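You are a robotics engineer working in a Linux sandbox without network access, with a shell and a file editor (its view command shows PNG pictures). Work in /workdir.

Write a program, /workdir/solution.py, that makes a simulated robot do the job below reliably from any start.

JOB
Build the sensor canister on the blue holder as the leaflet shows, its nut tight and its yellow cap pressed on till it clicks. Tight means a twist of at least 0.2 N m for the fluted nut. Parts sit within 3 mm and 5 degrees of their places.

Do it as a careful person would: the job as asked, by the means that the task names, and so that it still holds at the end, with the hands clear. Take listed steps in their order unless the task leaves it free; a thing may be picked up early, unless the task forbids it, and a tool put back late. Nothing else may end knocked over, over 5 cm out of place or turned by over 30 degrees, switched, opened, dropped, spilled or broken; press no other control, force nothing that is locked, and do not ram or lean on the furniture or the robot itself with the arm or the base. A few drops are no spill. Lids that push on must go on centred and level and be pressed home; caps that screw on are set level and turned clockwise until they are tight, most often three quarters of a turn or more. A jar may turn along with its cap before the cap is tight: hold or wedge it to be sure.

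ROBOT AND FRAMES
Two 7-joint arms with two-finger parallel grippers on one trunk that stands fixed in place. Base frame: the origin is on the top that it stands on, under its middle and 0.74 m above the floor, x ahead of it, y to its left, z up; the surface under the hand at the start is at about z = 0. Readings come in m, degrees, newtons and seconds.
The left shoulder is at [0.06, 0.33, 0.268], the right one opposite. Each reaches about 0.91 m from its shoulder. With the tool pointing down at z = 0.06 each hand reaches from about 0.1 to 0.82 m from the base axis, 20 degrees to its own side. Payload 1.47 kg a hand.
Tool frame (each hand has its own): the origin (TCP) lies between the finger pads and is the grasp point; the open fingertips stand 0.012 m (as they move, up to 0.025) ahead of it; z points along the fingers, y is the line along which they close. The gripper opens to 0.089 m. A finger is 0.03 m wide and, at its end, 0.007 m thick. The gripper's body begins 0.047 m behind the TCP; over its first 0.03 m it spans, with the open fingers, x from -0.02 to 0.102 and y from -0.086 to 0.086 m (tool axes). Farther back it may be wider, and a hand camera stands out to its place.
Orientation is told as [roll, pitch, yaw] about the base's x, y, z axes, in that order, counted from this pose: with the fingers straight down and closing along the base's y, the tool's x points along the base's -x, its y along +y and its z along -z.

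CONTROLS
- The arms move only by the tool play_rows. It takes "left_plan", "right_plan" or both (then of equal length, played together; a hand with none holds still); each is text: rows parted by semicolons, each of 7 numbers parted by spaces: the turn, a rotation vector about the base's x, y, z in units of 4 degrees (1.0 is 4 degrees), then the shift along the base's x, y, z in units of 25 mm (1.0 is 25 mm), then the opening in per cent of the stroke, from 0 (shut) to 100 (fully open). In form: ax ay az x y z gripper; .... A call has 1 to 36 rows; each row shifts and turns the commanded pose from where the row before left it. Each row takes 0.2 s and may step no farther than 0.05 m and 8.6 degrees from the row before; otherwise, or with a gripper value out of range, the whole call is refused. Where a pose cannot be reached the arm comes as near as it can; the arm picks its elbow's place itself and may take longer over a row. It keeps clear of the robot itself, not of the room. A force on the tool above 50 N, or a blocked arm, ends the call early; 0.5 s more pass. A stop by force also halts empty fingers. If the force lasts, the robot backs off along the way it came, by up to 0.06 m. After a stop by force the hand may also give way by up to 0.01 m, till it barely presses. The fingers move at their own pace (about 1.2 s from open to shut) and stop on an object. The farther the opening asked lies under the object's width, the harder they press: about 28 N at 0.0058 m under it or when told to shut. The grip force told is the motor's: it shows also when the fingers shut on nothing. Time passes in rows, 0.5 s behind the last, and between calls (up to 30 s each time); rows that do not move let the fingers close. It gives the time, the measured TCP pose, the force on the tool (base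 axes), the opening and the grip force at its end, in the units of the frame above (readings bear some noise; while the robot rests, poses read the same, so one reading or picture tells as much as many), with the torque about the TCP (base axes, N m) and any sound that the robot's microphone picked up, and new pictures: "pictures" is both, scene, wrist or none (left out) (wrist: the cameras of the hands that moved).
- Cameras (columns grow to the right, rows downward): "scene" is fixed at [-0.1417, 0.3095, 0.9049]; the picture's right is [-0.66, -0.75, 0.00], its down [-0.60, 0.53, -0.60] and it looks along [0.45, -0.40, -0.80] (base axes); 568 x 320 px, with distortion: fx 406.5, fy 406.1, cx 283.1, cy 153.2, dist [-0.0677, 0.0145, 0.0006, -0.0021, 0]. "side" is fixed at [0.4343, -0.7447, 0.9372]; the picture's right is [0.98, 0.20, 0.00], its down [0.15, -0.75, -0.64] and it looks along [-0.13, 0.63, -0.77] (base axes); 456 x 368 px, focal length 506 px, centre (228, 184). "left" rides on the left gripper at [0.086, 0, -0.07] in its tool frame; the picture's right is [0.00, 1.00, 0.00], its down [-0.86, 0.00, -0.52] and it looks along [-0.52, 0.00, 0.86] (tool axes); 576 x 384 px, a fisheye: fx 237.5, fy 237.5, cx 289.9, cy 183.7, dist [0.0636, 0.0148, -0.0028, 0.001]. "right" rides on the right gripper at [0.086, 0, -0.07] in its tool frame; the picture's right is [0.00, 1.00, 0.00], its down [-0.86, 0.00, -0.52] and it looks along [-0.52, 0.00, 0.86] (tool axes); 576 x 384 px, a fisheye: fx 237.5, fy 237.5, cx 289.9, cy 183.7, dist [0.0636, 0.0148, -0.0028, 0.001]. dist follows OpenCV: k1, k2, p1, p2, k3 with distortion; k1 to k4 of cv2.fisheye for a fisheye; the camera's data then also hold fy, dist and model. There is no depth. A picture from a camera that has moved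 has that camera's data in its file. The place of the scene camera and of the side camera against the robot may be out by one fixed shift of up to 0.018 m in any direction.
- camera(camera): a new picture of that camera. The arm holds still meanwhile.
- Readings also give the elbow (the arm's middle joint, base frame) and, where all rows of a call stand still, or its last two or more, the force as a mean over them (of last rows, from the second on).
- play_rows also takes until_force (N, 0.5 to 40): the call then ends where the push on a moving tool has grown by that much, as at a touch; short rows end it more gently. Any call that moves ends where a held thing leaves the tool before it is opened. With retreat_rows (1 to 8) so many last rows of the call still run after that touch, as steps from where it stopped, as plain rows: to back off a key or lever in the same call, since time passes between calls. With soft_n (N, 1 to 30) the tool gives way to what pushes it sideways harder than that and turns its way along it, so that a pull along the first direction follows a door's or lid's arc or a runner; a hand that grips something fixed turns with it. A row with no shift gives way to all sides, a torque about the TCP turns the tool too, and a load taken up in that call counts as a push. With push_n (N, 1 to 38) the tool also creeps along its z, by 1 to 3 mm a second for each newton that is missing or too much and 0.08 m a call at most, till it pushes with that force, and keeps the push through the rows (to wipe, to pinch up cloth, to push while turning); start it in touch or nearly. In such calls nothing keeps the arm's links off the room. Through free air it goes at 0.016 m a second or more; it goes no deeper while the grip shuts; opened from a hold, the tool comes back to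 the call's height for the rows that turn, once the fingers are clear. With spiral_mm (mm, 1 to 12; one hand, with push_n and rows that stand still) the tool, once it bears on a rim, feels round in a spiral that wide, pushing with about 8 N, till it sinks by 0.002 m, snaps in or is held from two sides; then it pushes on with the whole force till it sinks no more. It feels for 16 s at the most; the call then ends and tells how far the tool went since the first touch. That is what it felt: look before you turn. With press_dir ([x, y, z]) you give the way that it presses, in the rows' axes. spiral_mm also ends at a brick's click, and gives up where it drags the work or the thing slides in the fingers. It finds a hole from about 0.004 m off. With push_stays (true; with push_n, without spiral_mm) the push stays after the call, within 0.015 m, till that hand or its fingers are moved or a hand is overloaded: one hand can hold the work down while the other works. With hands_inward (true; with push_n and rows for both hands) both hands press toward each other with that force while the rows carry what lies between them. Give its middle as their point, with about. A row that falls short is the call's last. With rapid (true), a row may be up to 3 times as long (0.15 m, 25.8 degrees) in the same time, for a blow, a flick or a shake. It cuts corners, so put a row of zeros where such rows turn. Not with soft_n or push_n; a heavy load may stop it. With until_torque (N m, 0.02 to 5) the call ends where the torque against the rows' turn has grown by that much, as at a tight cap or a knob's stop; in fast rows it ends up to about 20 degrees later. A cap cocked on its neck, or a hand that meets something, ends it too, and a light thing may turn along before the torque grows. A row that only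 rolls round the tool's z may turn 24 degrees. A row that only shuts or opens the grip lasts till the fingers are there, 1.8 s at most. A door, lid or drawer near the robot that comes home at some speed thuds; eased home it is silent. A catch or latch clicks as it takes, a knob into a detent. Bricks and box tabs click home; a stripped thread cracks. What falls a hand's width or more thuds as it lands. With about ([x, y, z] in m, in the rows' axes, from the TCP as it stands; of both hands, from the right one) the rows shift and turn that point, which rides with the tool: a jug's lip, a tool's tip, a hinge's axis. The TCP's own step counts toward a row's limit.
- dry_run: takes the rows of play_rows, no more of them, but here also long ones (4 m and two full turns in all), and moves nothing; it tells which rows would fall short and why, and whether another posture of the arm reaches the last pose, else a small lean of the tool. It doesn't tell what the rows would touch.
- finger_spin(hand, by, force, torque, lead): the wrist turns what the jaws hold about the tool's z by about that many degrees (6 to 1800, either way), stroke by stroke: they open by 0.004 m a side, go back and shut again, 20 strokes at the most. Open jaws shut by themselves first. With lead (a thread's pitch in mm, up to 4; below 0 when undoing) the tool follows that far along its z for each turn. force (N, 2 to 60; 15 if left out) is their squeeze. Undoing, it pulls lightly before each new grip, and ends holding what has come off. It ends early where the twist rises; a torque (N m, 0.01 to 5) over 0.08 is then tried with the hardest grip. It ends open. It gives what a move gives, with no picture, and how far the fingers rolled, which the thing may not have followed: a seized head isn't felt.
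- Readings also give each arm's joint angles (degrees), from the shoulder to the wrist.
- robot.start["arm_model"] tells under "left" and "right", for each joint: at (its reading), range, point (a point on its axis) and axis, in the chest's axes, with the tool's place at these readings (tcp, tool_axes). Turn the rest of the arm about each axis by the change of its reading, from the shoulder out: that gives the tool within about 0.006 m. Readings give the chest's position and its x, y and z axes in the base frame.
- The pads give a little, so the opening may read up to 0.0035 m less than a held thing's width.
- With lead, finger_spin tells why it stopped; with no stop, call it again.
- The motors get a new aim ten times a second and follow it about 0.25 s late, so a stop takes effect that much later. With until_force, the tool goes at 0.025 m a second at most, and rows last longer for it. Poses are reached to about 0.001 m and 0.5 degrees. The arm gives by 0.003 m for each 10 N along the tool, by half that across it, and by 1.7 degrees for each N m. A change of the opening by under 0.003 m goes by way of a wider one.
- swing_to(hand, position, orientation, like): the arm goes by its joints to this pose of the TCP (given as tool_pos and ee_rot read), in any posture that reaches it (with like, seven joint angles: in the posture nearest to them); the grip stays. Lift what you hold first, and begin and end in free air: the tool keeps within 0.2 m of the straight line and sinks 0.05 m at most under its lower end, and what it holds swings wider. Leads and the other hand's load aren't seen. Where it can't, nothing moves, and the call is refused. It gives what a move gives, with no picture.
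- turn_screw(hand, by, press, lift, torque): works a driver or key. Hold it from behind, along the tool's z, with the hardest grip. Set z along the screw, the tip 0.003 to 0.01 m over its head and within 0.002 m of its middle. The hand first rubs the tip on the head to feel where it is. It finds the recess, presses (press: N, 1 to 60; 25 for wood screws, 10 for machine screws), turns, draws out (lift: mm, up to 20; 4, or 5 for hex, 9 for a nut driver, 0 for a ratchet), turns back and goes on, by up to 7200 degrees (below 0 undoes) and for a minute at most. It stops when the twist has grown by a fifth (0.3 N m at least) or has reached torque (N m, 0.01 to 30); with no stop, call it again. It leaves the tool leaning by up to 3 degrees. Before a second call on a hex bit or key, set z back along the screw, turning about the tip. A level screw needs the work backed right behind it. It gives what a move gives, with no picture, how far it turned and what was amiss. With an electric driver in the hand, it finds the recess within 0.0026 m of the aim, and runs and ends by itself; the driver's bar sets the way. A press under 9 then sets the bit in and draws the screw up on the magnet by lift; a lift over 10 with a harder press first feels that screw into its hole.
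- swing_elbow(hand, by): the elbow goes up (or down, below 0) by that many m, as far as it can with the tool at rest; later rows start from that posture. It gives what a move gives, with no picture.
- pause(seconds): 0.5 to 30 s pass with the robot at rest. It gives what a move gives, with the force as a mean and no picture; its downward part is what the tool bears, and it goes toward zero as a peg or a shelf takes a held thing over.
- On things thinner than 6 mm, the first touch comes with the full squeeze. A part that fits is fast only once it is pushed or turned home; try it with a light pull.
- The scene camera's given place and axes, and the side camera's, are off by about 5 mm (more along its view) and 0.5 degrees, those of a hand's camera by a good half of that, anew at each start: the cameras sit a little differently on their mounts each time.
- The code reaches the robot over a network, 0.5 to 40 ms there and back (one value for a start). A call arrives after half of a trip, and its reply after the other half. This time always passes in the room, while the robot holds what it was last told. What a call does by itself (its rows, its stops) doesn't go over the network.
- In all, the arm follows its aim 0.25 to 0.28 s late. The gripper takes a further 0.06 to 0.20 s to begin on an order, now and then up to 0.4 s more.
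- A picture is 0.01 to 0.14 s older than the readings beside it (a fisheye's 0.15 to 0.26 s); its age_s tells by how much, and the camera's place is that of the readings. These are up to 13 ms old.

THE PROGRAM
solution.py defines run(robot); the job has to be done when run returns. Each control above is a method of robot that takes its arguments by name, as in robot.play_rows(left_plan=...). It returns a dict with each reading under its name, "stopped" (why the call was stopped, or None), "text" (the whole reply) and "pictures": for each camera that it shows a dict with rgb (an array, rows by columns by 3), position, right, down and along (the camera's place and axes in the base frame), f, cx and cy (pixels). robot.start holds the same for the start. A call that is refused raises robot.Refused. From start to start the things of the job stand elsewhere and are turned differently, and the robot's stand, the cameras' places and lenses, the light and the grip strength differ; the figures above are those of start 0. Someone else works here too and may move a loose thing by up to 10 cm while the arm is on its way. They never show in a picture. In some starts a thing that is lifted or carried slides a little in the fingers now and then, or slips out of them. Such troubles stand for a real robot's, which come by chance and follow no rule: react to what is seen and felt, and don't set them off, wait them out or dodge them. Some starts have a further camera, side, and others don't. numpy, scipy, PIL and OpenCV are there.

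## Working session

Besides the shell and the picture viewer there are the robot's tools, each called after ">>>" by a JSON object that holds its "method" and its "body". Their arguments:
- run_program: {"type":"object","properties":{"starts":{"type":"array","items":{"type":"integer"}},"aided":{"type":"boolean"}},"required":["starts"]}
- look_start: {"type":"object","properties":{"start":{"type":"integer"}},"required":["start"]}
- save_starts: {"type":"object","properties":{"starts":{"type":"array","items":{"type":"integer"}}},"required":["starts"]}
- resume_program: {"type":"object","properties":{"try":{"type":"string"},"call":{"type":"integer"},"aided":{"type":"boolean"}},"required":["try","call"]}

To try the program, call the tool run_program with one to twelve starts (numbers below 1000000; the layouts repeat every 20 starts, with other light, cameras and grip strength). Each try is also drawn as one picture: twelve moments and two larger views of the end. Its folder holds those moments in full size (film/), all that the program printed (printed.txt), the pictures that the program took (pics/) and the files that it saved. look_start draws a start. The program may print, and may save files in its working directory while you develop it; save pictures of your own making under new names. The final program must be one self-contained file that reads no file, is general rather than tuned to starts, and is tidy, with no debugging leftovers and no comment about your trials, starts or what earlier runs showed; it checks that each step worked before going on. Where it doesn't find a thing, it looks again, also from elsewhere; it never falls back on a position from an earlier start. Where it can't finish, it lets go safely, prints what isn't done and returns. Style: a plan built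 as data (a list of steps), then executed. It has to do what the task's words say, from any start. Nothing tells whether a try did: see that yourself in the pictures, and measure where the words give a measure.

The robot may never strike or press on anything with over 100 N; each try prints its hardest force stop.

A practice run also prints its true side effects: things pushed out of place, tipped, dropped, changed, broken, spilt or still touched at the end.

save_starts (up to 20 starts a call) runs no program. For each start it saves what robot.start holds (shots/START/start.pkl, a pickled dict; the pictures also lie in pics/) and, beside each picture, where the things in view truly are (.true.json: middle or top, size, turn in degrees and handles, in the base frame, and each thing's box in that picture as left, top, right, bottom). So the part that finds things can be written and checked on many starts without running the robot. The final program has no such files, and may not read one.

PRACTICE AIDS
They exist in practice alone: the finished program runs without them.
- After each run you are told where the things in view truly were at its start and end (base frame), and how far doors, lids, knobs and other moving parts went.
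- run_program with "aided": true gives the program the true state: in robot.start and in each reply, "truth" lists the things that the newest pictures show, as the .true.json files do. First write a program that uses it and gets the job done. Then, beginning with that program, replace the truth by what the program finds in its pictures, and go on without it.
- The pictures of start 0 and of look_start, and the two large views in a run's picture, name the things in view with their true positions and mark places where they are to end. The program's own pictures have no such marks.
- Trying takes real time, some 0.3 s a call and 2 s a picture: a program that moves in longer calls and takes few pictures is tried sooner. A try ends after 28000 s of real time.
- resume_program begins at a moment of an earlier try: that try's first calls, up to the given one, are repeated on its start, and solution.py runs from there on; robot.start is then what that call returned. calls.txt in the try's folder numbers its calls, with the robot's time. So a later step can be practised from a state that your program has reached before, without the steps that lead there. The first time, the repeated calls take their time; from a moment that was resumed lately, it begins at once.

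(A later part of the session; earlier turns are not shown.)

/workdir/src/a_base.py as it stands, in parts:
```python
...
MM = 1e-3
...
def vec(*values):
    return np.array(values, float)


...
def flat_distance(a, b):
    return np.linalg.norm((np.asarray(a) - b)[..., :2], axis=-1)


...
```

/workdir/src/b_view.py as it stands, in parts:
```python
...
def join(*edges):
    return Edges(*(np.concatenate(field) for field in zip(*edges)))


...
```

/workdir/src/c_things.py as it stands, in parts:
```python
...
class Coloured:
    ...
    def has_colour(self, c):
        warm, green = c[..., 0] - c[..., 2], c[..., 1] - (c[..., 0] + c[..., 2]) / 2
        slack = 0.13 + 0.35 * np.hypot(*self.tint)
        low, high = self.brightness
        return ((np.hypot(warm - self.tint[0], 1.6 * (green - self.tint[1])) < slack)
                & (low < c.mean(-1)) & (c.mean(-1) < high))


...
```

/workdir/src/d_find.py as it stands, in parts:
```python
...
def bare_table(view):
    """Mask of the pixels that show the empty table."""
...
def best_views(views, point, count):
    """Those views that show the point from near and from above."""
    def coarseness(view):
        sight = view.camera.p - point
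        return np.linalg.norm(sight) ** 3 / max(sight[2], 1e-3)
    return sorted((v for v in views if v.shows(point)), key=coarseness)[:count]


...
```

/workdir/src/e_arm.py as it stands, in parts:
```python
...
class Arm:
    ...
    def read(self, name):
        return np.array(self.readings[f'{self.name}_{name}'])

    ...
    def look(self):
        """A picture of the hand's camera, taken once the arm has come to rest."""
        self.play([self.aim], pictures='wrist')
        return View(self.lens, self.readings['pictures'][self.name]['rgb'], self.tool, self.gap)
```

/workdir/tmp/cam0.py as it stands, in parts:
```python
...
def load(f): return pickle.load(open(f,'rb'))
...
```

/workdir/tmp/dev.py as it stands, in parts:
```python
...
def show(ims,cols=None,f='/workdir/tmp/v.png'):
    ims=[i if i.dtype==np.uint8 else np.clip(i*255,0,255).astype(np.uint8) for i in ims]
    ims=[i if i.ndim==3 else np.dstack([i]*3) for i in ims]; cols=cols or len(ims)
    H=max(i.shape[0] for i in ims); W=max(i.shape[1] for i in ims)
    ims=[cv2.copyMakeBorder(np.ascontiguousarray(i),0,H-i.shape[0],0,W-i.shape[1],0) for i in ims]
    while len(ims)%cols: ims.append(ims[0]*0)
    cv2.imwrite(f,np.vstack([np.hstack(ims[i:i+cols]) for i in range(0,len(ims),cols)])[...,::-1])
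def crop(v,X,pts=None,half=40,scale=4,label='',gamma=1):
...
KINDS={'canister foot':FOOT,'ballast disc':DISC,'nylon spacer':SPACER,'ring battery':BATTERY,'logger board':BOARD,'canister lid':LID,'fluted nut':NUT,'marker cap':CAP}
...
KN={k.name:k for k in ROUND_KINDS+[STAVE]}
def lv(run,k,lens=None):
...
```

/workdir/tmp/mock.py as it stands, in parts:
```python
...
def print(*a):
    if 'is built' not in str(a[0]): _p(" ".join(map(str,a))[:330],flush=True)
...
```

>>> {"method": "run_program", "body": {"starts": [3,14,18,7,17,6,9,11], "aided": true}}

```text
start 3: the program ran to its end; ended at 392 s after 179 calls; force stops 0; side effects: can ballast was dropped, not set down; can ballast was dropped, not set down; can lid was dropped, not set down; picture: runs/024_start3/film.png
truly, at the start (base frame, m): canister foot middle [0.415, 0.118, 0.079], turned -159.0 degrees; ballast disc middle [0.417, 0.0, 0.006], turned 49.0 degrees; ballast disc middle [0.279, 0.15, 0.006], turned 150.0 degrees; nylon spacer middle [0.419, -0.114, 0.005], turned 36.0 degrees; ring battery middle [0.349, 0.324, 0.007], turned -32.0 degrees; logger board middle [0.181, 0.033, 0.006], turned -18.0 degrees; force stave middle [0.392, -0.2, 0.054], turned -90.0 degrees; force stave middle [0.392, -0.255, 0.054], turned -90.0 degrees; force stave middle [0.392, -0.31, 0.054], turned -90.0 degrees; force stave middle [0.452, -0.2, 0.054], turned -90.0 degrees; force stave middle [0.452, -0.255, 0.054], turned -90.0 degrees; force stave middle [0.452, -0.31, 0.054], turned -90.0 degrees; canister lid middle [0.272, -0.394, 0.012], turned 141.0 degrees; fluted nut middle [0.085, -0.22, 0.008], turned -43.0 degrees; marker cap middle [0.192, -0.207, 0.008], turned -42.0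 degrees; tennis ball middle [0.503, -0.421, 0.037], turned -82.0 degrees
truly, at the end (base frame, m): canister foot middle [0.416, 0.119, 0.079], turned -160.0 degrees; ballast disc middle [0.363, 0.096, 0.006], turned 71.0 degrees; ballast disc middle [0.276, 0.172, 0.006], turned -131.0 degrees; nylon spacer middle [0.443, 0.046, 0.012], turned -60.0 degrees; ring battery middle [0.295, 0.283, 0.007], turned 150.0 degrees; logger board middle [0.205, 0.028, 0.006], turned -19.0 degrees; force stave middle [0.392, -0.2, 0.054], turned -90.0 degrees; force stave middle [0.392, -0.255, 0.054], turned -90.0 degrees; force stave middle [0.392, -0.31, 0.054], turned -90.0 degrees; force stave middle [0.439, -0.136, 0.004], turned 62.0 degrees; force stave middle [0.452, -0.255, 0.054], turned -90.0 degrees; force stave middle [0.452, -0.31, 0.054], turned -90.0 degrees; canister lid middle [0.28, -0.354, 0.012], turned 143.0 degrees; fluted nut middle [0.043, -0.228, 0.008], turned -115.0 degrees; marker cap middle [0.142, -0.01, 0.009], turned 150.0 degrees
sim 392 spirals []
The canister is built.

start 14: the program ran to its end; ended at 389 s after 180 calls; force stops 0; side effects: can ballast was dropped, not set down; can lid was dropped, not set down; can ballast was dropped, not set down; can foot was dropped, not set down; picture: runs/024_start14/film.png
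truly, at the start (base frame, m): canister foot middle [0.221, 0.202, 0.079], turned 106.0 degrees; ballast disc middle [0.316, 0.144, 0.006], turned 52.0 degrees; ballast disc middle [0.423, -0.125, 0.006], turned 63.0 degrees; nylon spacer middle [0.375, -0.055, 0.005], turned -108.0 degrees; ring battery middle [0.412, 0.02, 0.007], turned -113.0 degrees; logger board middle [0.137, 0.01, 0.006], turned 53.0 degrees; force stave middle [0.342, -0.25, 0.054], turned -90.0 degrees; force stave middle [0.342, -0.305, 0.054], turned -90.0 degrees; force stave middle [0.342, -0.36, 0.054], turned -90.0 degrees; force stave middle [0.402, -0.25, 0.054], turned -90.0 degrees; force stave middle [0.402, -0.305, 0.054], turned -90.0 degrees; force stave middle [0.402, -0.36, 0.054], turned -90.0 degrees; canister lid middle [0.223, -0.128, 0.012], turned -74.0 degrees; fluted nut middle [0.223, -0.391, 0.008], turned -28.0 degrees; marker cap middle [0.145, -0.248, 0.008], turned -25.0 degrees; leaflet middle [0.586, -0.1, 0.133], turned -90.0 degrees
truly, at the end (base frame, m): canister foot middle [0.264, 0.28, 0.021], turned -166.0 degrees; ballast disc middle [0.316, 0.143, 0.006], turned 46.0 degrees; ballast disc middle [0.463, -0.189, 0.006], turned 52.0 degrees; nylon spacer middle [0.449, 0.035, 0.005], turned -28.0 degrees; ring battery middle [0.388, -0.049, 0.007], turned -114.0 degrees; logger board middle [0.114, 0.056, 0.006], turned 28.0 degrees; force stave middle [0.342, -0.25, 0.054], turned -90.0 degrees; force stave middle [0.342, -0.305, 0.054], turned -90.0 degrees; force stave middle [0.342, -0.36, 0.054], turned -90.0 degrees; force stave middle [0.368, -0.093, 0.004], turned -168.0 degrees; force stave middle [0.402, -0.305, 0.054], turned -90.0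 degrees; force stave middle [0.402, -0.36, 0.054], turned -90.0 degrees; canister lid middle [0.275, -0.164, 0.012], turned -23.0 degrees; fluted nut middle [0.224, -0.395, 0.008], turned -23.0 degrees; marker cap middle [0.139, -0.09, 0.009], turned 7.0 degrees; leaflet middle [0.586, -0.1, 0.133], turned -90.0 degrees
sim 389 spirals []
The canister is built.

start 18: the program ran to its end; ended at 362 s after 173 calls; force stops 0; side effects: can marker on the floor; picture: runs/024_start18/film.png
truly, at the start (base frame, m): canister foot middle [0.149, 0.114, 0.079], turned -35.0 degrees; ballast disc middle [0.303, 0.003, 0.006], turned 122.0 degrees; ballast disc middle [0.07, -0.215, 0.006], turned -86.0 degrees; nylon spacer middle [0.279, 0.076, 0.005], turned 132.0 degrees; ring battery middle [0.241, -0.204, 0.007], turned -89.0 degrees; logger board middle [0.191, -0.099, 0.006], turned 30.0 degrees; force stave middle [0.489, -0.218, 0.054], turned -45.0 degrees; force stave middle [0.528, -0.257, 0.054], turned -45.0 degrees; force stave middle [0.567, -0.295, 0.054], turned -45.0 degrees; force stave middle [0.532, -0.175, 0.054], turned -45.0 degrees; force stave middle [0.571, -0.214, 0.054], turned -45.0 degrees; force stave middle [0.61, -0.253, 0.054], turned -45.0 degrees; canister lid middle [0.375, -0.464, 0.012], turned -87.0 degrees; fluted nut middle [0.318, -0.238, 0.008], turned -73.0 degrees; marker cap middle [0.276, -0.153, 0.008], turned 23.0 degrees; leaflet middle [0.56, -0.002, 0.133], turned -47.0 degrees
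truly, at the end (base frame, m): canister foot middle [0.148, 0.113, 0.079], turned -35.0 degrees; ballast disc middle [0.341, -0.065, 0.006], turned 112.0 degrees; ballast disc middle [0.07, -0.215, 0.006], turned -86.0 degrees; nylon spacer middle [0.293, 0.035, 0.005], turned 128.0 degrees; ring battery middle [0.241, -0.204, 0.007], turned -92.0 degrees; logger board middle [0.324, -0.124, 0.02], turned 37.0 degrees; force stave middle [0.492, -0.214, 0.054], turned -45.0 degrees; force stave middle [0.524, -0.261, 0.054], turned -45.0 degrees; force stave middle [0.567, -0.295, 0.054], turned -45.0 degrees; force stave middle [0.532, -0.175, 0.054], turned -45.0 degrees; force stave middle [0.571, -0.214, 0.054], turned -45.0 degrees; force stave middle [0.408, -0.31, 0.004], turned -85.0 degrees; canister lid middle [0.37, -0.375, 0.012], turned -82.0 degrees; fluted nut middle [0.446, -0.048, 0.013], turned -52.0 degrees; marker cap middle [-0.379, -0.125, -0.732], turned -179.0 degrees; leaflet middle [0.56, -0.002, 0.133], turned -47.0 degrees
ballast disc the fingers met something beside the ballast disc
sim 362 spirals []
The canister is built.

start 7: the program ran to its end; ended at 362 s after 170 calls; force stops 0; side effects: can lid was dropped, not set down; can ballast was dropped, not set down; can ballast was dropped, not set down; picture: runs/024_start7/film.png
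truly, at the start (base frame, m): canister foot middle [0.46, -0.134, 0.079], turned 178.0 degrees; ballast disc middle [0.292, -0.118, 0.006], turned 80.0 degrees; ballast disc middle [0.364, -0.296, 0.006], turned -177.0 degrees; nylon spacer middle [0.362, -0.09, 0.005], turned 95.0 degrees; ring battery middle [0.228, -0.053, 0.007], turned -154.0 degrees; logger board middle [0.118, -0.016, 0.006], turned -145.0 degrees; force stave middle [0.56, -0.288, 0.054], turned -45.0 degrees; force stave middle [0.599, -0.327, 0.054], turned -45.0 degrees; force stave middle [0.638, -0.366, 0.054], turned -45.0 degrees; force stave middle [0.602, -0.246, 0.054], turned -45.0 degrees; force stave middle [0.641, -0.285, 0.054], turned -45.0 degrees; force stave middle [0.68, -0.324, 0.054], turned -45.0 degrees; canister lid middle [0.468, -0.479, 0.012], turned 54.0 degrees; fluted nut middle [0.483, -0.319, 0.008], turned -108.0 degrees; marker cap middle [0.586, -0.458, 0.008], turned -34.0 degrees; leaflet middle [0.636, -0.045, 0.133], turned -49.0 degrees
truly, at the end (base frame, m): canister foot middle [0.444, -0.171, 0.092], turned 177.0 degrees; ballast disc middle [0.298, -0.115, 0.006], turned 75.0 degrees; ballast disc middle [0.346, -0.23, 0.006], turned -104.0 degrees; nylon spacer middle [0.357, -0.071, 0.005], turned 109.0 degrees; ring battery middle [0.227, -0.053, 0.007], turned -157.0 degrees; logger board middle [0.138, -0.03, 0.006], turned -135.0 degrees; force stave middle [0.564, -0.284, 0.054], turned -45.0 degrees; force stave middle [0.599, -0.327, 0.054], turned -45.0 degrees; force stave middle [0.638, -0.366, 0.054], turned -45.0 degrees; force stave middle [0.602, -0.246, 0.054], turned -45.0 degrees; force stave middle [0.641, -0.285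, 0.054], turned -45.0 degrees; force stave middle [0.72, -0.266, 0.006], turned 179.0 degrees; canister lid middle [0.457, -0.434, 0.012], turned 32.0 degrees; fluted nut middle [0.573, -0.353, 0.008], turned -48.0 degrees; marker cap middle [0.534, -0.371, 0.008], turned -44.0 degrees
cap the cap is no longer where it was
sim 362 spirals []
The canister is built.

start 17: the program ran to its end; ended at 355 s after 170 calls; force stops 0; side effects: can ballast was dropped, not set down; can lid was dropped, not set down; can foot was dropped, not set down; picture: runs/024_start17/film.png
truly, at the start (base frame, m): canister foot middle [0.174, 0.247, 0.079], turned 90.0 degrees; ballast disc middle [0.266, 0.209, 0.006], turned 88.0 degrees; ballast disc middle [0.275, -0.011, 0.006], turned 105.0 degrees; nylon spacer middle [0.419, 0.021, 0.005], turned -86.0 degrees; ring battery middle [0.435, -0.106, 0.007], turned -104.0 degrees; logger board middle [0.406, 0.1, 0.006], turned 126.0 degrees; force stave middle [0.392, -0.2, 0.054], turned -90.0 degrees; force stave middle [0.392, -0.255, 0.054], turned -90.0 degrees; force stave middle [0.392, -0.31, 0.054], turned -90.0 degrees; force stave middle [0.452, -0.2, 0.054], turned -90.0 degrees; force stave middle [0.452, -0.255, 0.054], turned -90.0 degrees; force stave middle [0.452, -0.31, 0.054], turned -90.0 degrees; canister lid middle [0.242, -0.228, 0.012], turned -11.0 degrees; fluted nut middle [0.209, -0.055, 0.008], turned -123.0 degrees; marker cap middle [0.533, -0.381, 0.008], turned 53.0 degrees; tennis ball middle [0.307, -0.41, 0.037], turned -59.0 degrees
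truly, at the end (base frame, m): canister foot middle [0.249, 0.329, 0.033], turned 144.0 degrees; ballast disc middle [0.266, 0.209, 0.006], turned 88.0 degrees; ballast disc middle [0.296, 0.017, 0.006], turned -124.0 degrees; nylon spacer middle [0.427, 0.024, 0.005], turned -56.0 degrees; ring battery middle [0.516, -0.303, 0.007], turned -21.0 degrees; logger board middle [0.367, 0.062, 0.006], turned 75.0 degrees; force stave middle [0.392, -0.2, 0.054], turned -90.0 degrees; force stave middle [0.392, -0.255, 0.054], turned -90.0 degrees; force stave middle [0.392, -0.31, 0.054], turned -90.0 degrees; force stave middle [0.462, -0.049, 0.004], turned 155.0 degrees; force stave middle [0.452, -0.255, 0.054], turned -90.0 degrees; force stave middle [0.452, -0.31, 0.054], turned -90.0 degrees; canister lid middle [0.275, -0.225, 0.012], turned -10.0 degrees; fluted nut middle [0.304, -0.069, 0.008], turned -109.0 degrees; marker cap middle [0.462, -0.345, 0.009], turned 83.0 degrees; tennis ball middle [0.307, -0.41, 0.037], turned -59.0 degrees
ballast disc the fingers met something beside the ballast disc
sim 355 spirals []
The canister is built.

start 6: the program ran to its end; ended at 376 s after 174 calls; force stops 0; side effects: can ballast was dropped, not set down; can lid was dropped, not set down; can ballast was dropped, not set down; picture: runs/024_start6/film.png
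truly, at the start (base frame, m): canister foot middle [0.206, 0.297, 0.079], turned 122.0 degrees; ballast disc middle [0.437, 0.003, 0.006], turned -79.0 degrees; ballast disc middle [0.292, 0.135, 0.006], turned 84.0 degrees; nylon spacer middle [0.395, 0.097, 0.005], turned 35.0 degrees; ring battery middle [0.445, -0.067, 0.007], turned 179.0 degrees; logger board middle [0.254, 0.047, 0.006], turned 65.0 degrees; force stave middle [0.392, -0.15, 0.054], turned -90.0 degrees; force stave middle [0.392, -0.205, 0.054], turned -90.0 degrees; force stave middle [0.392, -0.26, 0.054], turned -90.0 degrees; force stave middle [0.452, -0.15, 0.054], turned -90.0 degrees; force stave middle [0.452, -0.205, 0.054], turned -90.0 degrees; force stave middle [0.452, -0.26, 0.054], turned -90.0 degrees; canister lid middle [0.147, 0.001, 0.012], turned 95.0 degrees; fluted nut middle [0.229, -0.082, 0.008], turned 126.0 degrees; marker cap middle [0.461, -0.317, 0.008], turned 95.0 degrees; leaflet middle [0.599, -0.057, 0.133], turned -87.0 degrees
truly, at the end (base frame, m): canister foot middle [0.208, 0.298, 0.079], turned 126.0 degrees; ballast disc middle [0.452, 0.029, 0.006], turned -82.0 degrees; ballast disc middle [0.288, 0.229, 0.006], turned -67.0 degrees; nylon spacer middle [0.386, 0.089, 0.005], turned 34.0 degrees; ring battery middle [0.484, -0.1, 0.007], turned -154.0 degrees; logger board middle [0.203, 0.092, 0.006], turned 67.0 degrees; force stave middle [0.392, -0.15, 0.054], turned -88.0 degrees; force stave middle [0.387, -0.205, 0.054], turned -91.0 degrees; force stave middle [0.386, -0.261, 0.054], turned -90.0 degrees; force stave middle [0.414, -0.169, 0.02], turned -169.0 degrees; force stave middle [0.452, -0.205, 0.054], turned -90.0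 degrees; force stave middle [0.458, -0.26, 0.054], turned -90.0 degrees; canister lid middle [0.148, 0.005, 0.012], turned 90.0 degrees; fluted nut middle [0.246, -0.107, 0.013], turned 178.0 degrees; marker cap middle [0.304, -0.269, 0.009], turned -14.0 degrees; cracked roller middle [0.247, -0.46, 0.007], turned -90.0 degrees
lid the lid slipped out of the fingers
sim 376 spirals []
The canister is built.

start 9: the program ran to its end; ended at 385 s after 180 calls; force stops 0; side effects: can ballast was dropped, not set down; can ballast was dropped, not set down; can lid was dropped, not set down; picture: runs/024_start9/film.png
truly, at the start (base frame, m): canister foot middle [0.162, 0.047, 0.079], turned 105.0 degrees; ballast disc middle [0.365, -0.108, 0.006], turned -130.0 degrees; ballast disc middle [0.12, -0.096, 0.006], turned -114.0 degrees; nylon spacer middle [0.392, 0.01, 0.005], turned 114.0 degrees; ring battery middle [0.301, 0.062, 0.007], turned -72.0 degrees; logger board middle [0.223, -0.085, 0.006], turned -132.0 degrees; force stave middle [0.342, -0.25, 0.054], turned -90.0 degrees; force stave middle [0.342, -0.305, 0.054], turned -90.0 degrees; force stave middle [0.342, -0.36, 0.054], turned -90.0 degrees; force stave middle [0.402, -0.25, 0.054], turned -90.0 degrees; force stave middle [0.402, -0.305, 0.054], turned -90.0 degrees; force stave middle [0.402, -0.36, 0.054], turned -90.0 degrees; canister lid middle [0.228, -0.26, 0.012], turned -172.0 degrees; fluted nut middle [0.195, -0.152, 0.008], turned 167.0 degrees; marker cap middle [0.452, -0.213, 0.008], turned -62.0 degrees; leaflet middle [0.586, -0.1, 0.133], turned -90.0 degrees
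truly, at the end (base frame, m): canister foot middle [0.163, 0.046, 0.079], turned 110.0 degrees; ballast disc middle [0.334, -0.104, 0.02], turned -124.0 degrees; ballast disc middle [0.183, -0.151, 0.006], turned -111.0 degrees; nylon spacer middle [0.388, 0.008, 0.005], turned 110.0 degrees; ring battery middle [0.305, -0.011, 0.007], turned -72.0 degrees; logger board middle [0.223, -0.086, 0.006], turned -135.0 degrees; force stave middle [0.342, -0.25, 0.054], turned -90.0 degrees; force stave middle [0.342, -0.305, 0.054], turned -90.0 degrees; force stave middle [0.342, -0.36, 0.054], turned -90.0 degrees; force stave middle [0.333, -0.175, 0.012], turned 16.0 degrees; force stave middle [0.402, -0.305, 0.054], turned -90.0 degrees; force stave middle [0.402, -0.36, 0.054], turned -90.0 degrees; canister lid middle [0.251, -0.128, 0.022], turned 165.0 degrees; fluted nut middle [0.254, -0.092, 0.008], turned 175.0 degrees; marker cap middle [0.468, -0.032, 0.008], turned -137.0 degrees; leaflet middle [0.586, -0.1, 0.133], turned -90.0 degrees
sim 385 spirals []
The canister is built.

start 11: the program ran to its end; ended at 352 s after 166 calls; force stops 0; side effects: none; picture: runs/024_start11/film.png
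truly, at the start (base frame, m): canister foot middle [0.328, -0.197, 0.079], turned -132.0 degrees; ballast disc middle [0.209, -0.119, 0.006], turned 171.0 degrees; ballast disc middle [0.097, -0.169, 0.006], turned -142.0 degrees; nylon spacer middle [0.425, -0.309, 0.005], turned 0.0 degrees; ring battery middle [0.349, -0.117, 0.007], turned -145.0 degrees; logger board middle [0.413, -0.091, 0.006], turned 30.0 degrees; force stave middle [0.56, -0.288, 0.054], turned -45.0 degrees; force stave middle [0.599, -0.327, 0.054], turned -45.0 degrees; force stave middle [0.638, -0.366, 0.054], turned -45.0 degrees; force stave middle [0.602, -0.246, 0.054], turned -45.0 degrees; force stave middle [0.641, -0.285, 0.054], turned -45.0 degrees; force stave middle [0.68, -0.324, 0.054], turned -45.0 degrees; canister lid middle [0.452, -0.462, 0.012], turned -57.0 degrees; fluted nut middle [0.487, -0.566, 0.008], turned 42.0 degrees; marker cap middle [0.457, -0.351, 0.008], turned -131.0 degrees; leaflet middle [0.546, 0.03, 0.133], turned -42.0 degrees
truly, at the end (base frame, m): canister foot middle [0.328, -0.197, 0.079], turned -132.0 degrees; ballast disc middle [0.182, -0.154, 0.006], turned 32.0 degrees; ballast disc middle [0.097, -0.169, 0.006], turned -142.0 degrees; nylon spacer middle [0.495, -0.313, 0.005], turned 80.0 degrees; ring battery middle [0.349, -0.117, 0.007], turned -145.0 degrees; logger board middle [0.381, -0.135, 0.008], turned -6.0 degrees; force stave middle [0.56, -0.288, 0.054], turned -45.0 degrees; force stave middle [0.594, -0.331, 0.054], turned -45.0 degrees; force stave middle [0.638, -0.367, 0.054], turned -44.0 degrees; force stave middle [0.602, -0.246, 0.054], turned -45.0 degrees; force stave middle [0.641, -0.285, 0.054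], turned -45.0 degrees; force stave middle [0.623, -0.419, 0.004], turned 25.0 degrees; canister lid middle [0.467, -0.392, 0.012], turned -50.0 degrees; fluted nut middle [0.407, -0.671, 0.008], turned -122.0 degrees; marker cap middle [0.458, -0.35, 0.008], turned -137.0 degrees
ballast disc the ballast disc slipped out of the fingers
battery the fingers met something beside the battery
sim 352 spirals []
The canister is built.
```

```bash
cd /workdir && for x in "18 met" "17 met" "11 met" "11 slipped" "6 slipped"; do set -- $x; echo "--- $x"; python - $1 $2 <<'E'
import sys,re
L=open(f'/workdir/runs/024_start{sys.argv[1]}/log.txt').read().split('\n')
P=open(f'/workdir/runs/024_start{sys.argv[1]}/printed.txt').read()
blocks=[];
for l in L:
    if l.startswith('=='): blocks.append([])
    if blocks: blocks[-1].append(l)
for b in blocks:
    if 'drop' in b[0] and not any(l.startswith('DROP') for l in b) and (('release' in ' '.join(b))==(sys.argv[2]=='slipped')):
        for l in [b[1]]+b[-4:]: print(re.sub(r' w\d+|_try/_drop/| Tz \S+','',l)[:330])
E
done
```

```text
--- 18 met
   GRASP ballast disc left tilt 0 open 50 at 303.4 3.3 6.0 lean 0
#83 t179.8 l take p 303.7 3.7 56.4 err -0.0 0.3 -0.3 | 0.1 0.2 0.2 F -0.2 0.4 1.2 gap 49.5 J 48 6 5 142 -1 32 -130
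    presence take/sight 1.04
#84 t182.0 l take/feel p 302.7 2.9 33.0 err -0.2 -0.4 6.7 | 0.2 0.2 0.1 F -0.9 -0.1 1.1 gap 49.5 J 52 10 1 142 -0 28 -132 stopped in row 8 (left hand): the force on the tool changed by as much as was asked; the commanded pose now lies on the row's line, as far along as the tool got
#85 t184.2 l free_hands/move p 303.3 3.2 220.2 err 0.6 0.3 0.2 | -0.3 -0.2 0.0 F -0.2 0.6 -0.5 gap 49.5 J 50 -11 3 130 1 61 -133
--- 17 met
   GRASP ballast disc right tilt 0 open 50 at 274.9 -10.6 6.0 lean 0
#84 t186.4 r take p 274.4 -11.8 56.3 err -0.5 -1.0 -0.4 | 0.2 0.0 -0.2 F 0.1 -0.2 -1.0 gap 49.6 J 55 3 1 147 0 30 -126
    presence take/sight 1.01
#85 t188.4 r take/feel p 276.0 -10.1 38.3 err 1.1 0.5 12.0 | 0.2 0.0 -0.1 F 1.0 0.3 -0.3 gap 49.6 J 54 6 2 147 0 27 -126 stopped in row 7 (right hand): the force on the tool changed by as much as was asked; the commanded pose now lies on the row's line, as far along as the tool got
#86 t190.6 r free_hands/move p 274.1 -9.9 219.3 err -1.9 0.2 -0.7 | 0.1 0.0 0.0 F -0.2 -0.9 0.3 gap 49.6 J 53 -16 3 135 1 61 -126
--- 11 met
   GRASP battery left tilt 0 open 50 at 348.9 -116.8 7.0 lean 0
#109 t242.1 l take p 347.8 -116.9 59.0 err -0.7 0.3 0.3 | 0.1 -0.2 0.0 F 0.6 -0.5 0.7 gap 50.3 J 56 25 2 114 -1 41 -107
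    presence take/sight 0.96
#110 t244.6 l take/feel p 348.2 -118.3 35.6 err -0.6 -1.6 9.3 | -0.1 -0.2 0.0 F -0.1 0.6 0.3 gap 50.3 J 55 28 2 114 -2 38 -106 stopped in row 9 (left hand): the force on the tool changed by as much as was asked; the commanded pose now lies on the row's line, as far along as the tool got
#111 t246.8 l free_hands/move p 348.7 -117.5 220.0 err 0.5 0.8 0.0 | 0.2 0.1 -0.1 F 0.2 0.3 0.3 gap 50.3 J 53 12 5 103 -1 65 -107
--- 11 slipped
   GRASP ballast disc right tilt 0 open 50 at 209.4 -119.1 6.0 lean 0
#86 t197.2 r take/set_fingers p 208.6 -119.1 25.9 err -0.1 0.4 -0.4 | -0.1 0.1 -0.2 F -0.1 -0.6 0.5 gap 36.0 J 56 -12 -1 172 -1 21 -155
#87 t200.8 r move/_call/release/set_fingers p 208.7 -119.9 193.9 err -1.0 -1.2 -2.8 | -0.2 0.2 -0.0 F -0.6 0.9 -0.4 gap 45.3 J 55 -43 -0 159 -0 64 -156
#88 t200.8 r move p 208.7 -119.9 193.9 err -0.0 -0.4 -26.1 | 0.3 -0.3 -0.2 F -0.6 0.9 -0.4 gap 45.3 J 55 -43 -0 159 -0 64 -156
#89 t201.5 r free_hands/move p 209.3 -120.2 218.4 err -0.4 -1.5 -1.6 | -0.2 0.2 -0.0 F 0.4 0.5 -0.6 gap 45.3 J 55 -44 -0 155 -0 69 -156
--- 6 slipped
   GRASP lid right tilt 0 open 42 at 147.5 0.5 11.5 lean 0
#128 t285.8 r take/feel p 146.9 0.7 37.9 err -0.4 -0.0 0.6 | -0.1 0.2 0.1 F 0.6 0.2 -0.7 gap 42.1 J 72 -0 3 155 0 26 131
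#129 t287.2 r take/set_fingers p 147.1 0.7 37.9 err -0.2 -0.0 0.6 | -0.1 0.2 0.1 F -0.3 -0.7 -0.2 gap 27.8 J 72 -0 3 155 0 26 131
#130 t291.3 r move/_call/release/set_fingers p 145.8 0.7 220.5 err 0.0 0.0 -0.2 | 0.0 0.0 0.0 F 0.0 0.3 -0.2 gap 37.8 J 74 -24 2 142 1 63 131
#131 t291.3 r move p 145.8 0.7 220.5 err -1.5 -0.0 0.5 | -0.1 0.2 0.1 F 0.0 0.3 -0.2 gap 37.8 J 74 -24 2 142 1 63 131
```

```bash
cd /workdir && cat > tmp/drops.py <<'E'
exec(open('/workdir/tmp/dev.py').read())
TN={v.name:k for k,v in KINDS.items()}; TN['stave']='force stave'
def drops(prefix='024'):
    out=[]
    for d in sorted(glob.glob(f'/workdir/runs/{prefix}_start*')):
        run=os.path.basename(d)
        for l in open(d+'/log.txt'):
            if not l.startswith('DROP'): continue
            w=l.split(); name=' '.join(w[1:-10]); mode,k0,k1=map(int,w[-10:-7]); at=np.array(w[-7:-4],float)*MM; fr=np.array(w[-3:],float)*MM
            ks=[k for k in range(k0,k1+1) if os.path.exists(f'{d}/v{k:03d}.pkl')]
            D=[pickle.load(open(f'{d}/v{k:03d}.pkl','rb')) for k in ks]
            others=[p[0] for n,p in D[0]['loose'] if n==name]+[o['T']['centre'] for o in out if o['run']==run and o['name']==name and o['T']]
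            T=[t for t in D[-1]['truth']+D[0]['truth']+D[1]['truth'] if t['name']==TN[name] and all(flat_distance(t['centre'],o)>0.012 or abs(t['tilt']-90)<60 and name=='stave' for o in others)]
            out.append(dict(run=run,name=name,mode=mode,ks=ks,at=at,fr=fr,T=T[0] if T else None))
    return out
if __name__=='__main__':
    O=drops(); pickle.dump(O,open('/workdir/tmp/drops.pkl','wb'))
    for name in dict.fromkeys(o['name'] for o in O):
        print(name,' | '.join(f"m{o['mode']} "+(f"{flat_distance(o['T']['centre'],o['at'])*1000:.0f}mm {o['T']['tilt']}° z{o['T']['centre'][2]*1000:.0f}" if o['T'] else 'gone') for o in sorted(O,key=lambda o:o['mode']) if o['name']==name))
E
python tmp/drops.py
```

```text
cap m0 1mm 0° z8 | m0 150mm 91° z9 | m0 201mm 91° z9 | m1 46mm 91° z9 | m1 714mm 180° z-732 | m2 140mm 91° z9 | m2 157mm 180° z8
nut m0 131mm 180° z8 | m0 9mm 0° z8 | m0 49mm 180° z8 | m1 66mm 90° z13 | m2 51mm 0° z8 | m2 102mm 90° z13 | m2 216mm 0° z8 | m2 83mm 0° z8
spacer m0 8mm 0° z5 | m0 11mm 0° z5 | m0 20mm 0° z5 | m0 3mm 0° z5 | m1 17mm 0° z5 | m1 133mm 90° z12 | m2 152mm 180° z5 | m2 249mm 180° z5
logger board m0 51mm 180° z6 | m0 67mm 0° z6 | m0 11mm 0° z6 | m1 28mm 180° z6 | m1 37mm 0° z6 | m1 42mm 0° z6 | m2 104mm 6° z8 | m2 4mm 0° z20
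ballast disc m0 75mm 0° z6 | m0 0mm 0° z6 | m0 35mm 180° z6 | m0 31mm 0° z6 | m0 7mm 0° z6 | m1 86mm 180° z6 | m1 80mm 180° z6 | m1 136mm 0° z6 | m1 56mm 180° z6 | m1 22mm 0° z20 | m1 54mm 0° z6 | m2 59mm 0° z6 | m2 225mm 180° z6
lid m1 56mm 177° z12 | m1 49mm 0° z12 | m1 19mm 0° z12 | m1 14mm 180° z12 | m2 71mm 0° z12 | m2 45mm 0° z12 | m2 40mm 21° z22
foot m0 2mm 0° z79 | m0 1mm 0° z79 | m0 0mm 0° z79 | m0 2mm 0° z79 | m0 0mm 0° z79 | m1 142mm 90° z33 | m2 209mm 103° z21 | m2 95mm 0° z92
stave m0 45mm 90° z20 | m0 70mm 87° z6 | m1 102mm 90° z4 | m2 169mm 90° z4 | m2 90mm 90° z4 | m2 138mm 90° z4 | m2 76mm 90° z4 | m2 37mm 80° z12
battery m0 7mm 0° z7 | m0 50mm 0° z7 | m0 0mm 0° z7 | m0 72mm 0° z7 | m1 31mm 0° z7 | m1 263mm 180° z7 | m2 110mm 180° z7
```

```bash
cd /workdir
cat > tmp/t1.py <<'E'
exec(open('/workdir/tmp/dev.py').read())
O=pickle.load(open('tmp/drops.pkl','rb')); ims=[]
for name in ('cap','nut','logger board','lid','spacer','battery'):
    L=[o for o in O if o['name']==name and o['T'] and o['T']['centre'][2]>0]
    L=sorted(L,key=lambda o:-o['T']['tilt'])
    L=L[:4]+L[-1:] if name in('cap','nut','logger board','lid') else L[:1]+L[-1:]+L[2:3]*(name=='spacer')
    for o in L:
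        V=[lv(o['run'],k) for k in o['ks']]; V=best_views(V,np.array(o['T']['centre']),2)
        h=32 if name=='lid' else 16
        ims+=[crop(v,o['T']['centre'],None,h,64/h,f"{o['T']['tilt']}",1.4) for v in (V*2)[:2]]
show(ims,10)
E
python tmp/t1.py
```

```text
(no output)
```

View /workdir/tmp/v.png

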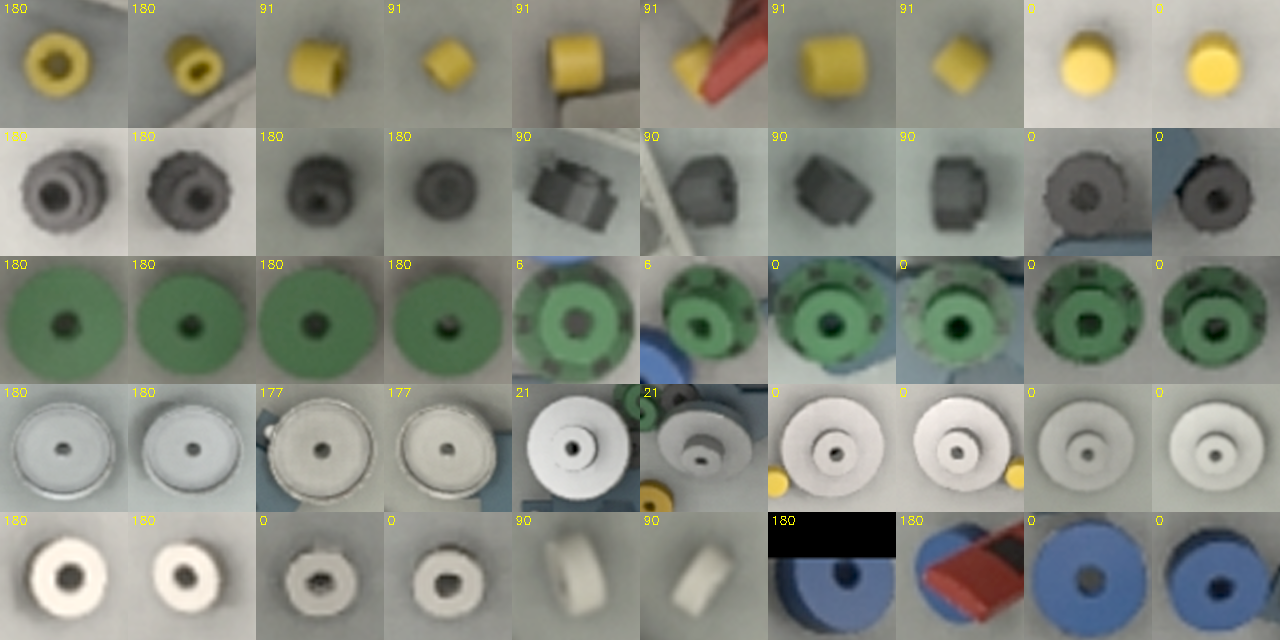

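```bash
cd /workdir
cp -r src src_v2b; cat > tmp/t3.py <<'E'
exec(open('/workdir/tmp/dev.py').read())
O=pickle.load(open('tmp/drops.pkl','rb'))
O.append(dict(run='022_start13',name='foot',ks=[40,42,44],at=vec(.257,-.1,.2),T=dict(centre=[0.183,-0.25,0.021],tilt=103,yaw=-4),mode=9))
pickle.dump(O,open('tmp/drops2.pkl','wb'))
s=pickle.load(open('/workdir/shots/18/start.pkl','rb'))
ims=[]
for o in O:
    if o['name'] in('foot','spacer','lid') and o['T'] and o['T']['tilt'] in (90,103,21):
        V=[lv(o['run'],k) for k in o['ks']]
        for v in V:
            m=KN[o['name']].has_colour(np.log(v.image))&(bare_table(v)==0)&(v.open>0)
            v.rgb=(v.rgb*np.where(m[...,None],[1,.6,1],1)).astype(np.uint8)
            ims.append(crop(v,o['T']['centre'],None,80,1.3))
show(ims,6)
E
python tmp/t3.py
```

```text
(no output)
```

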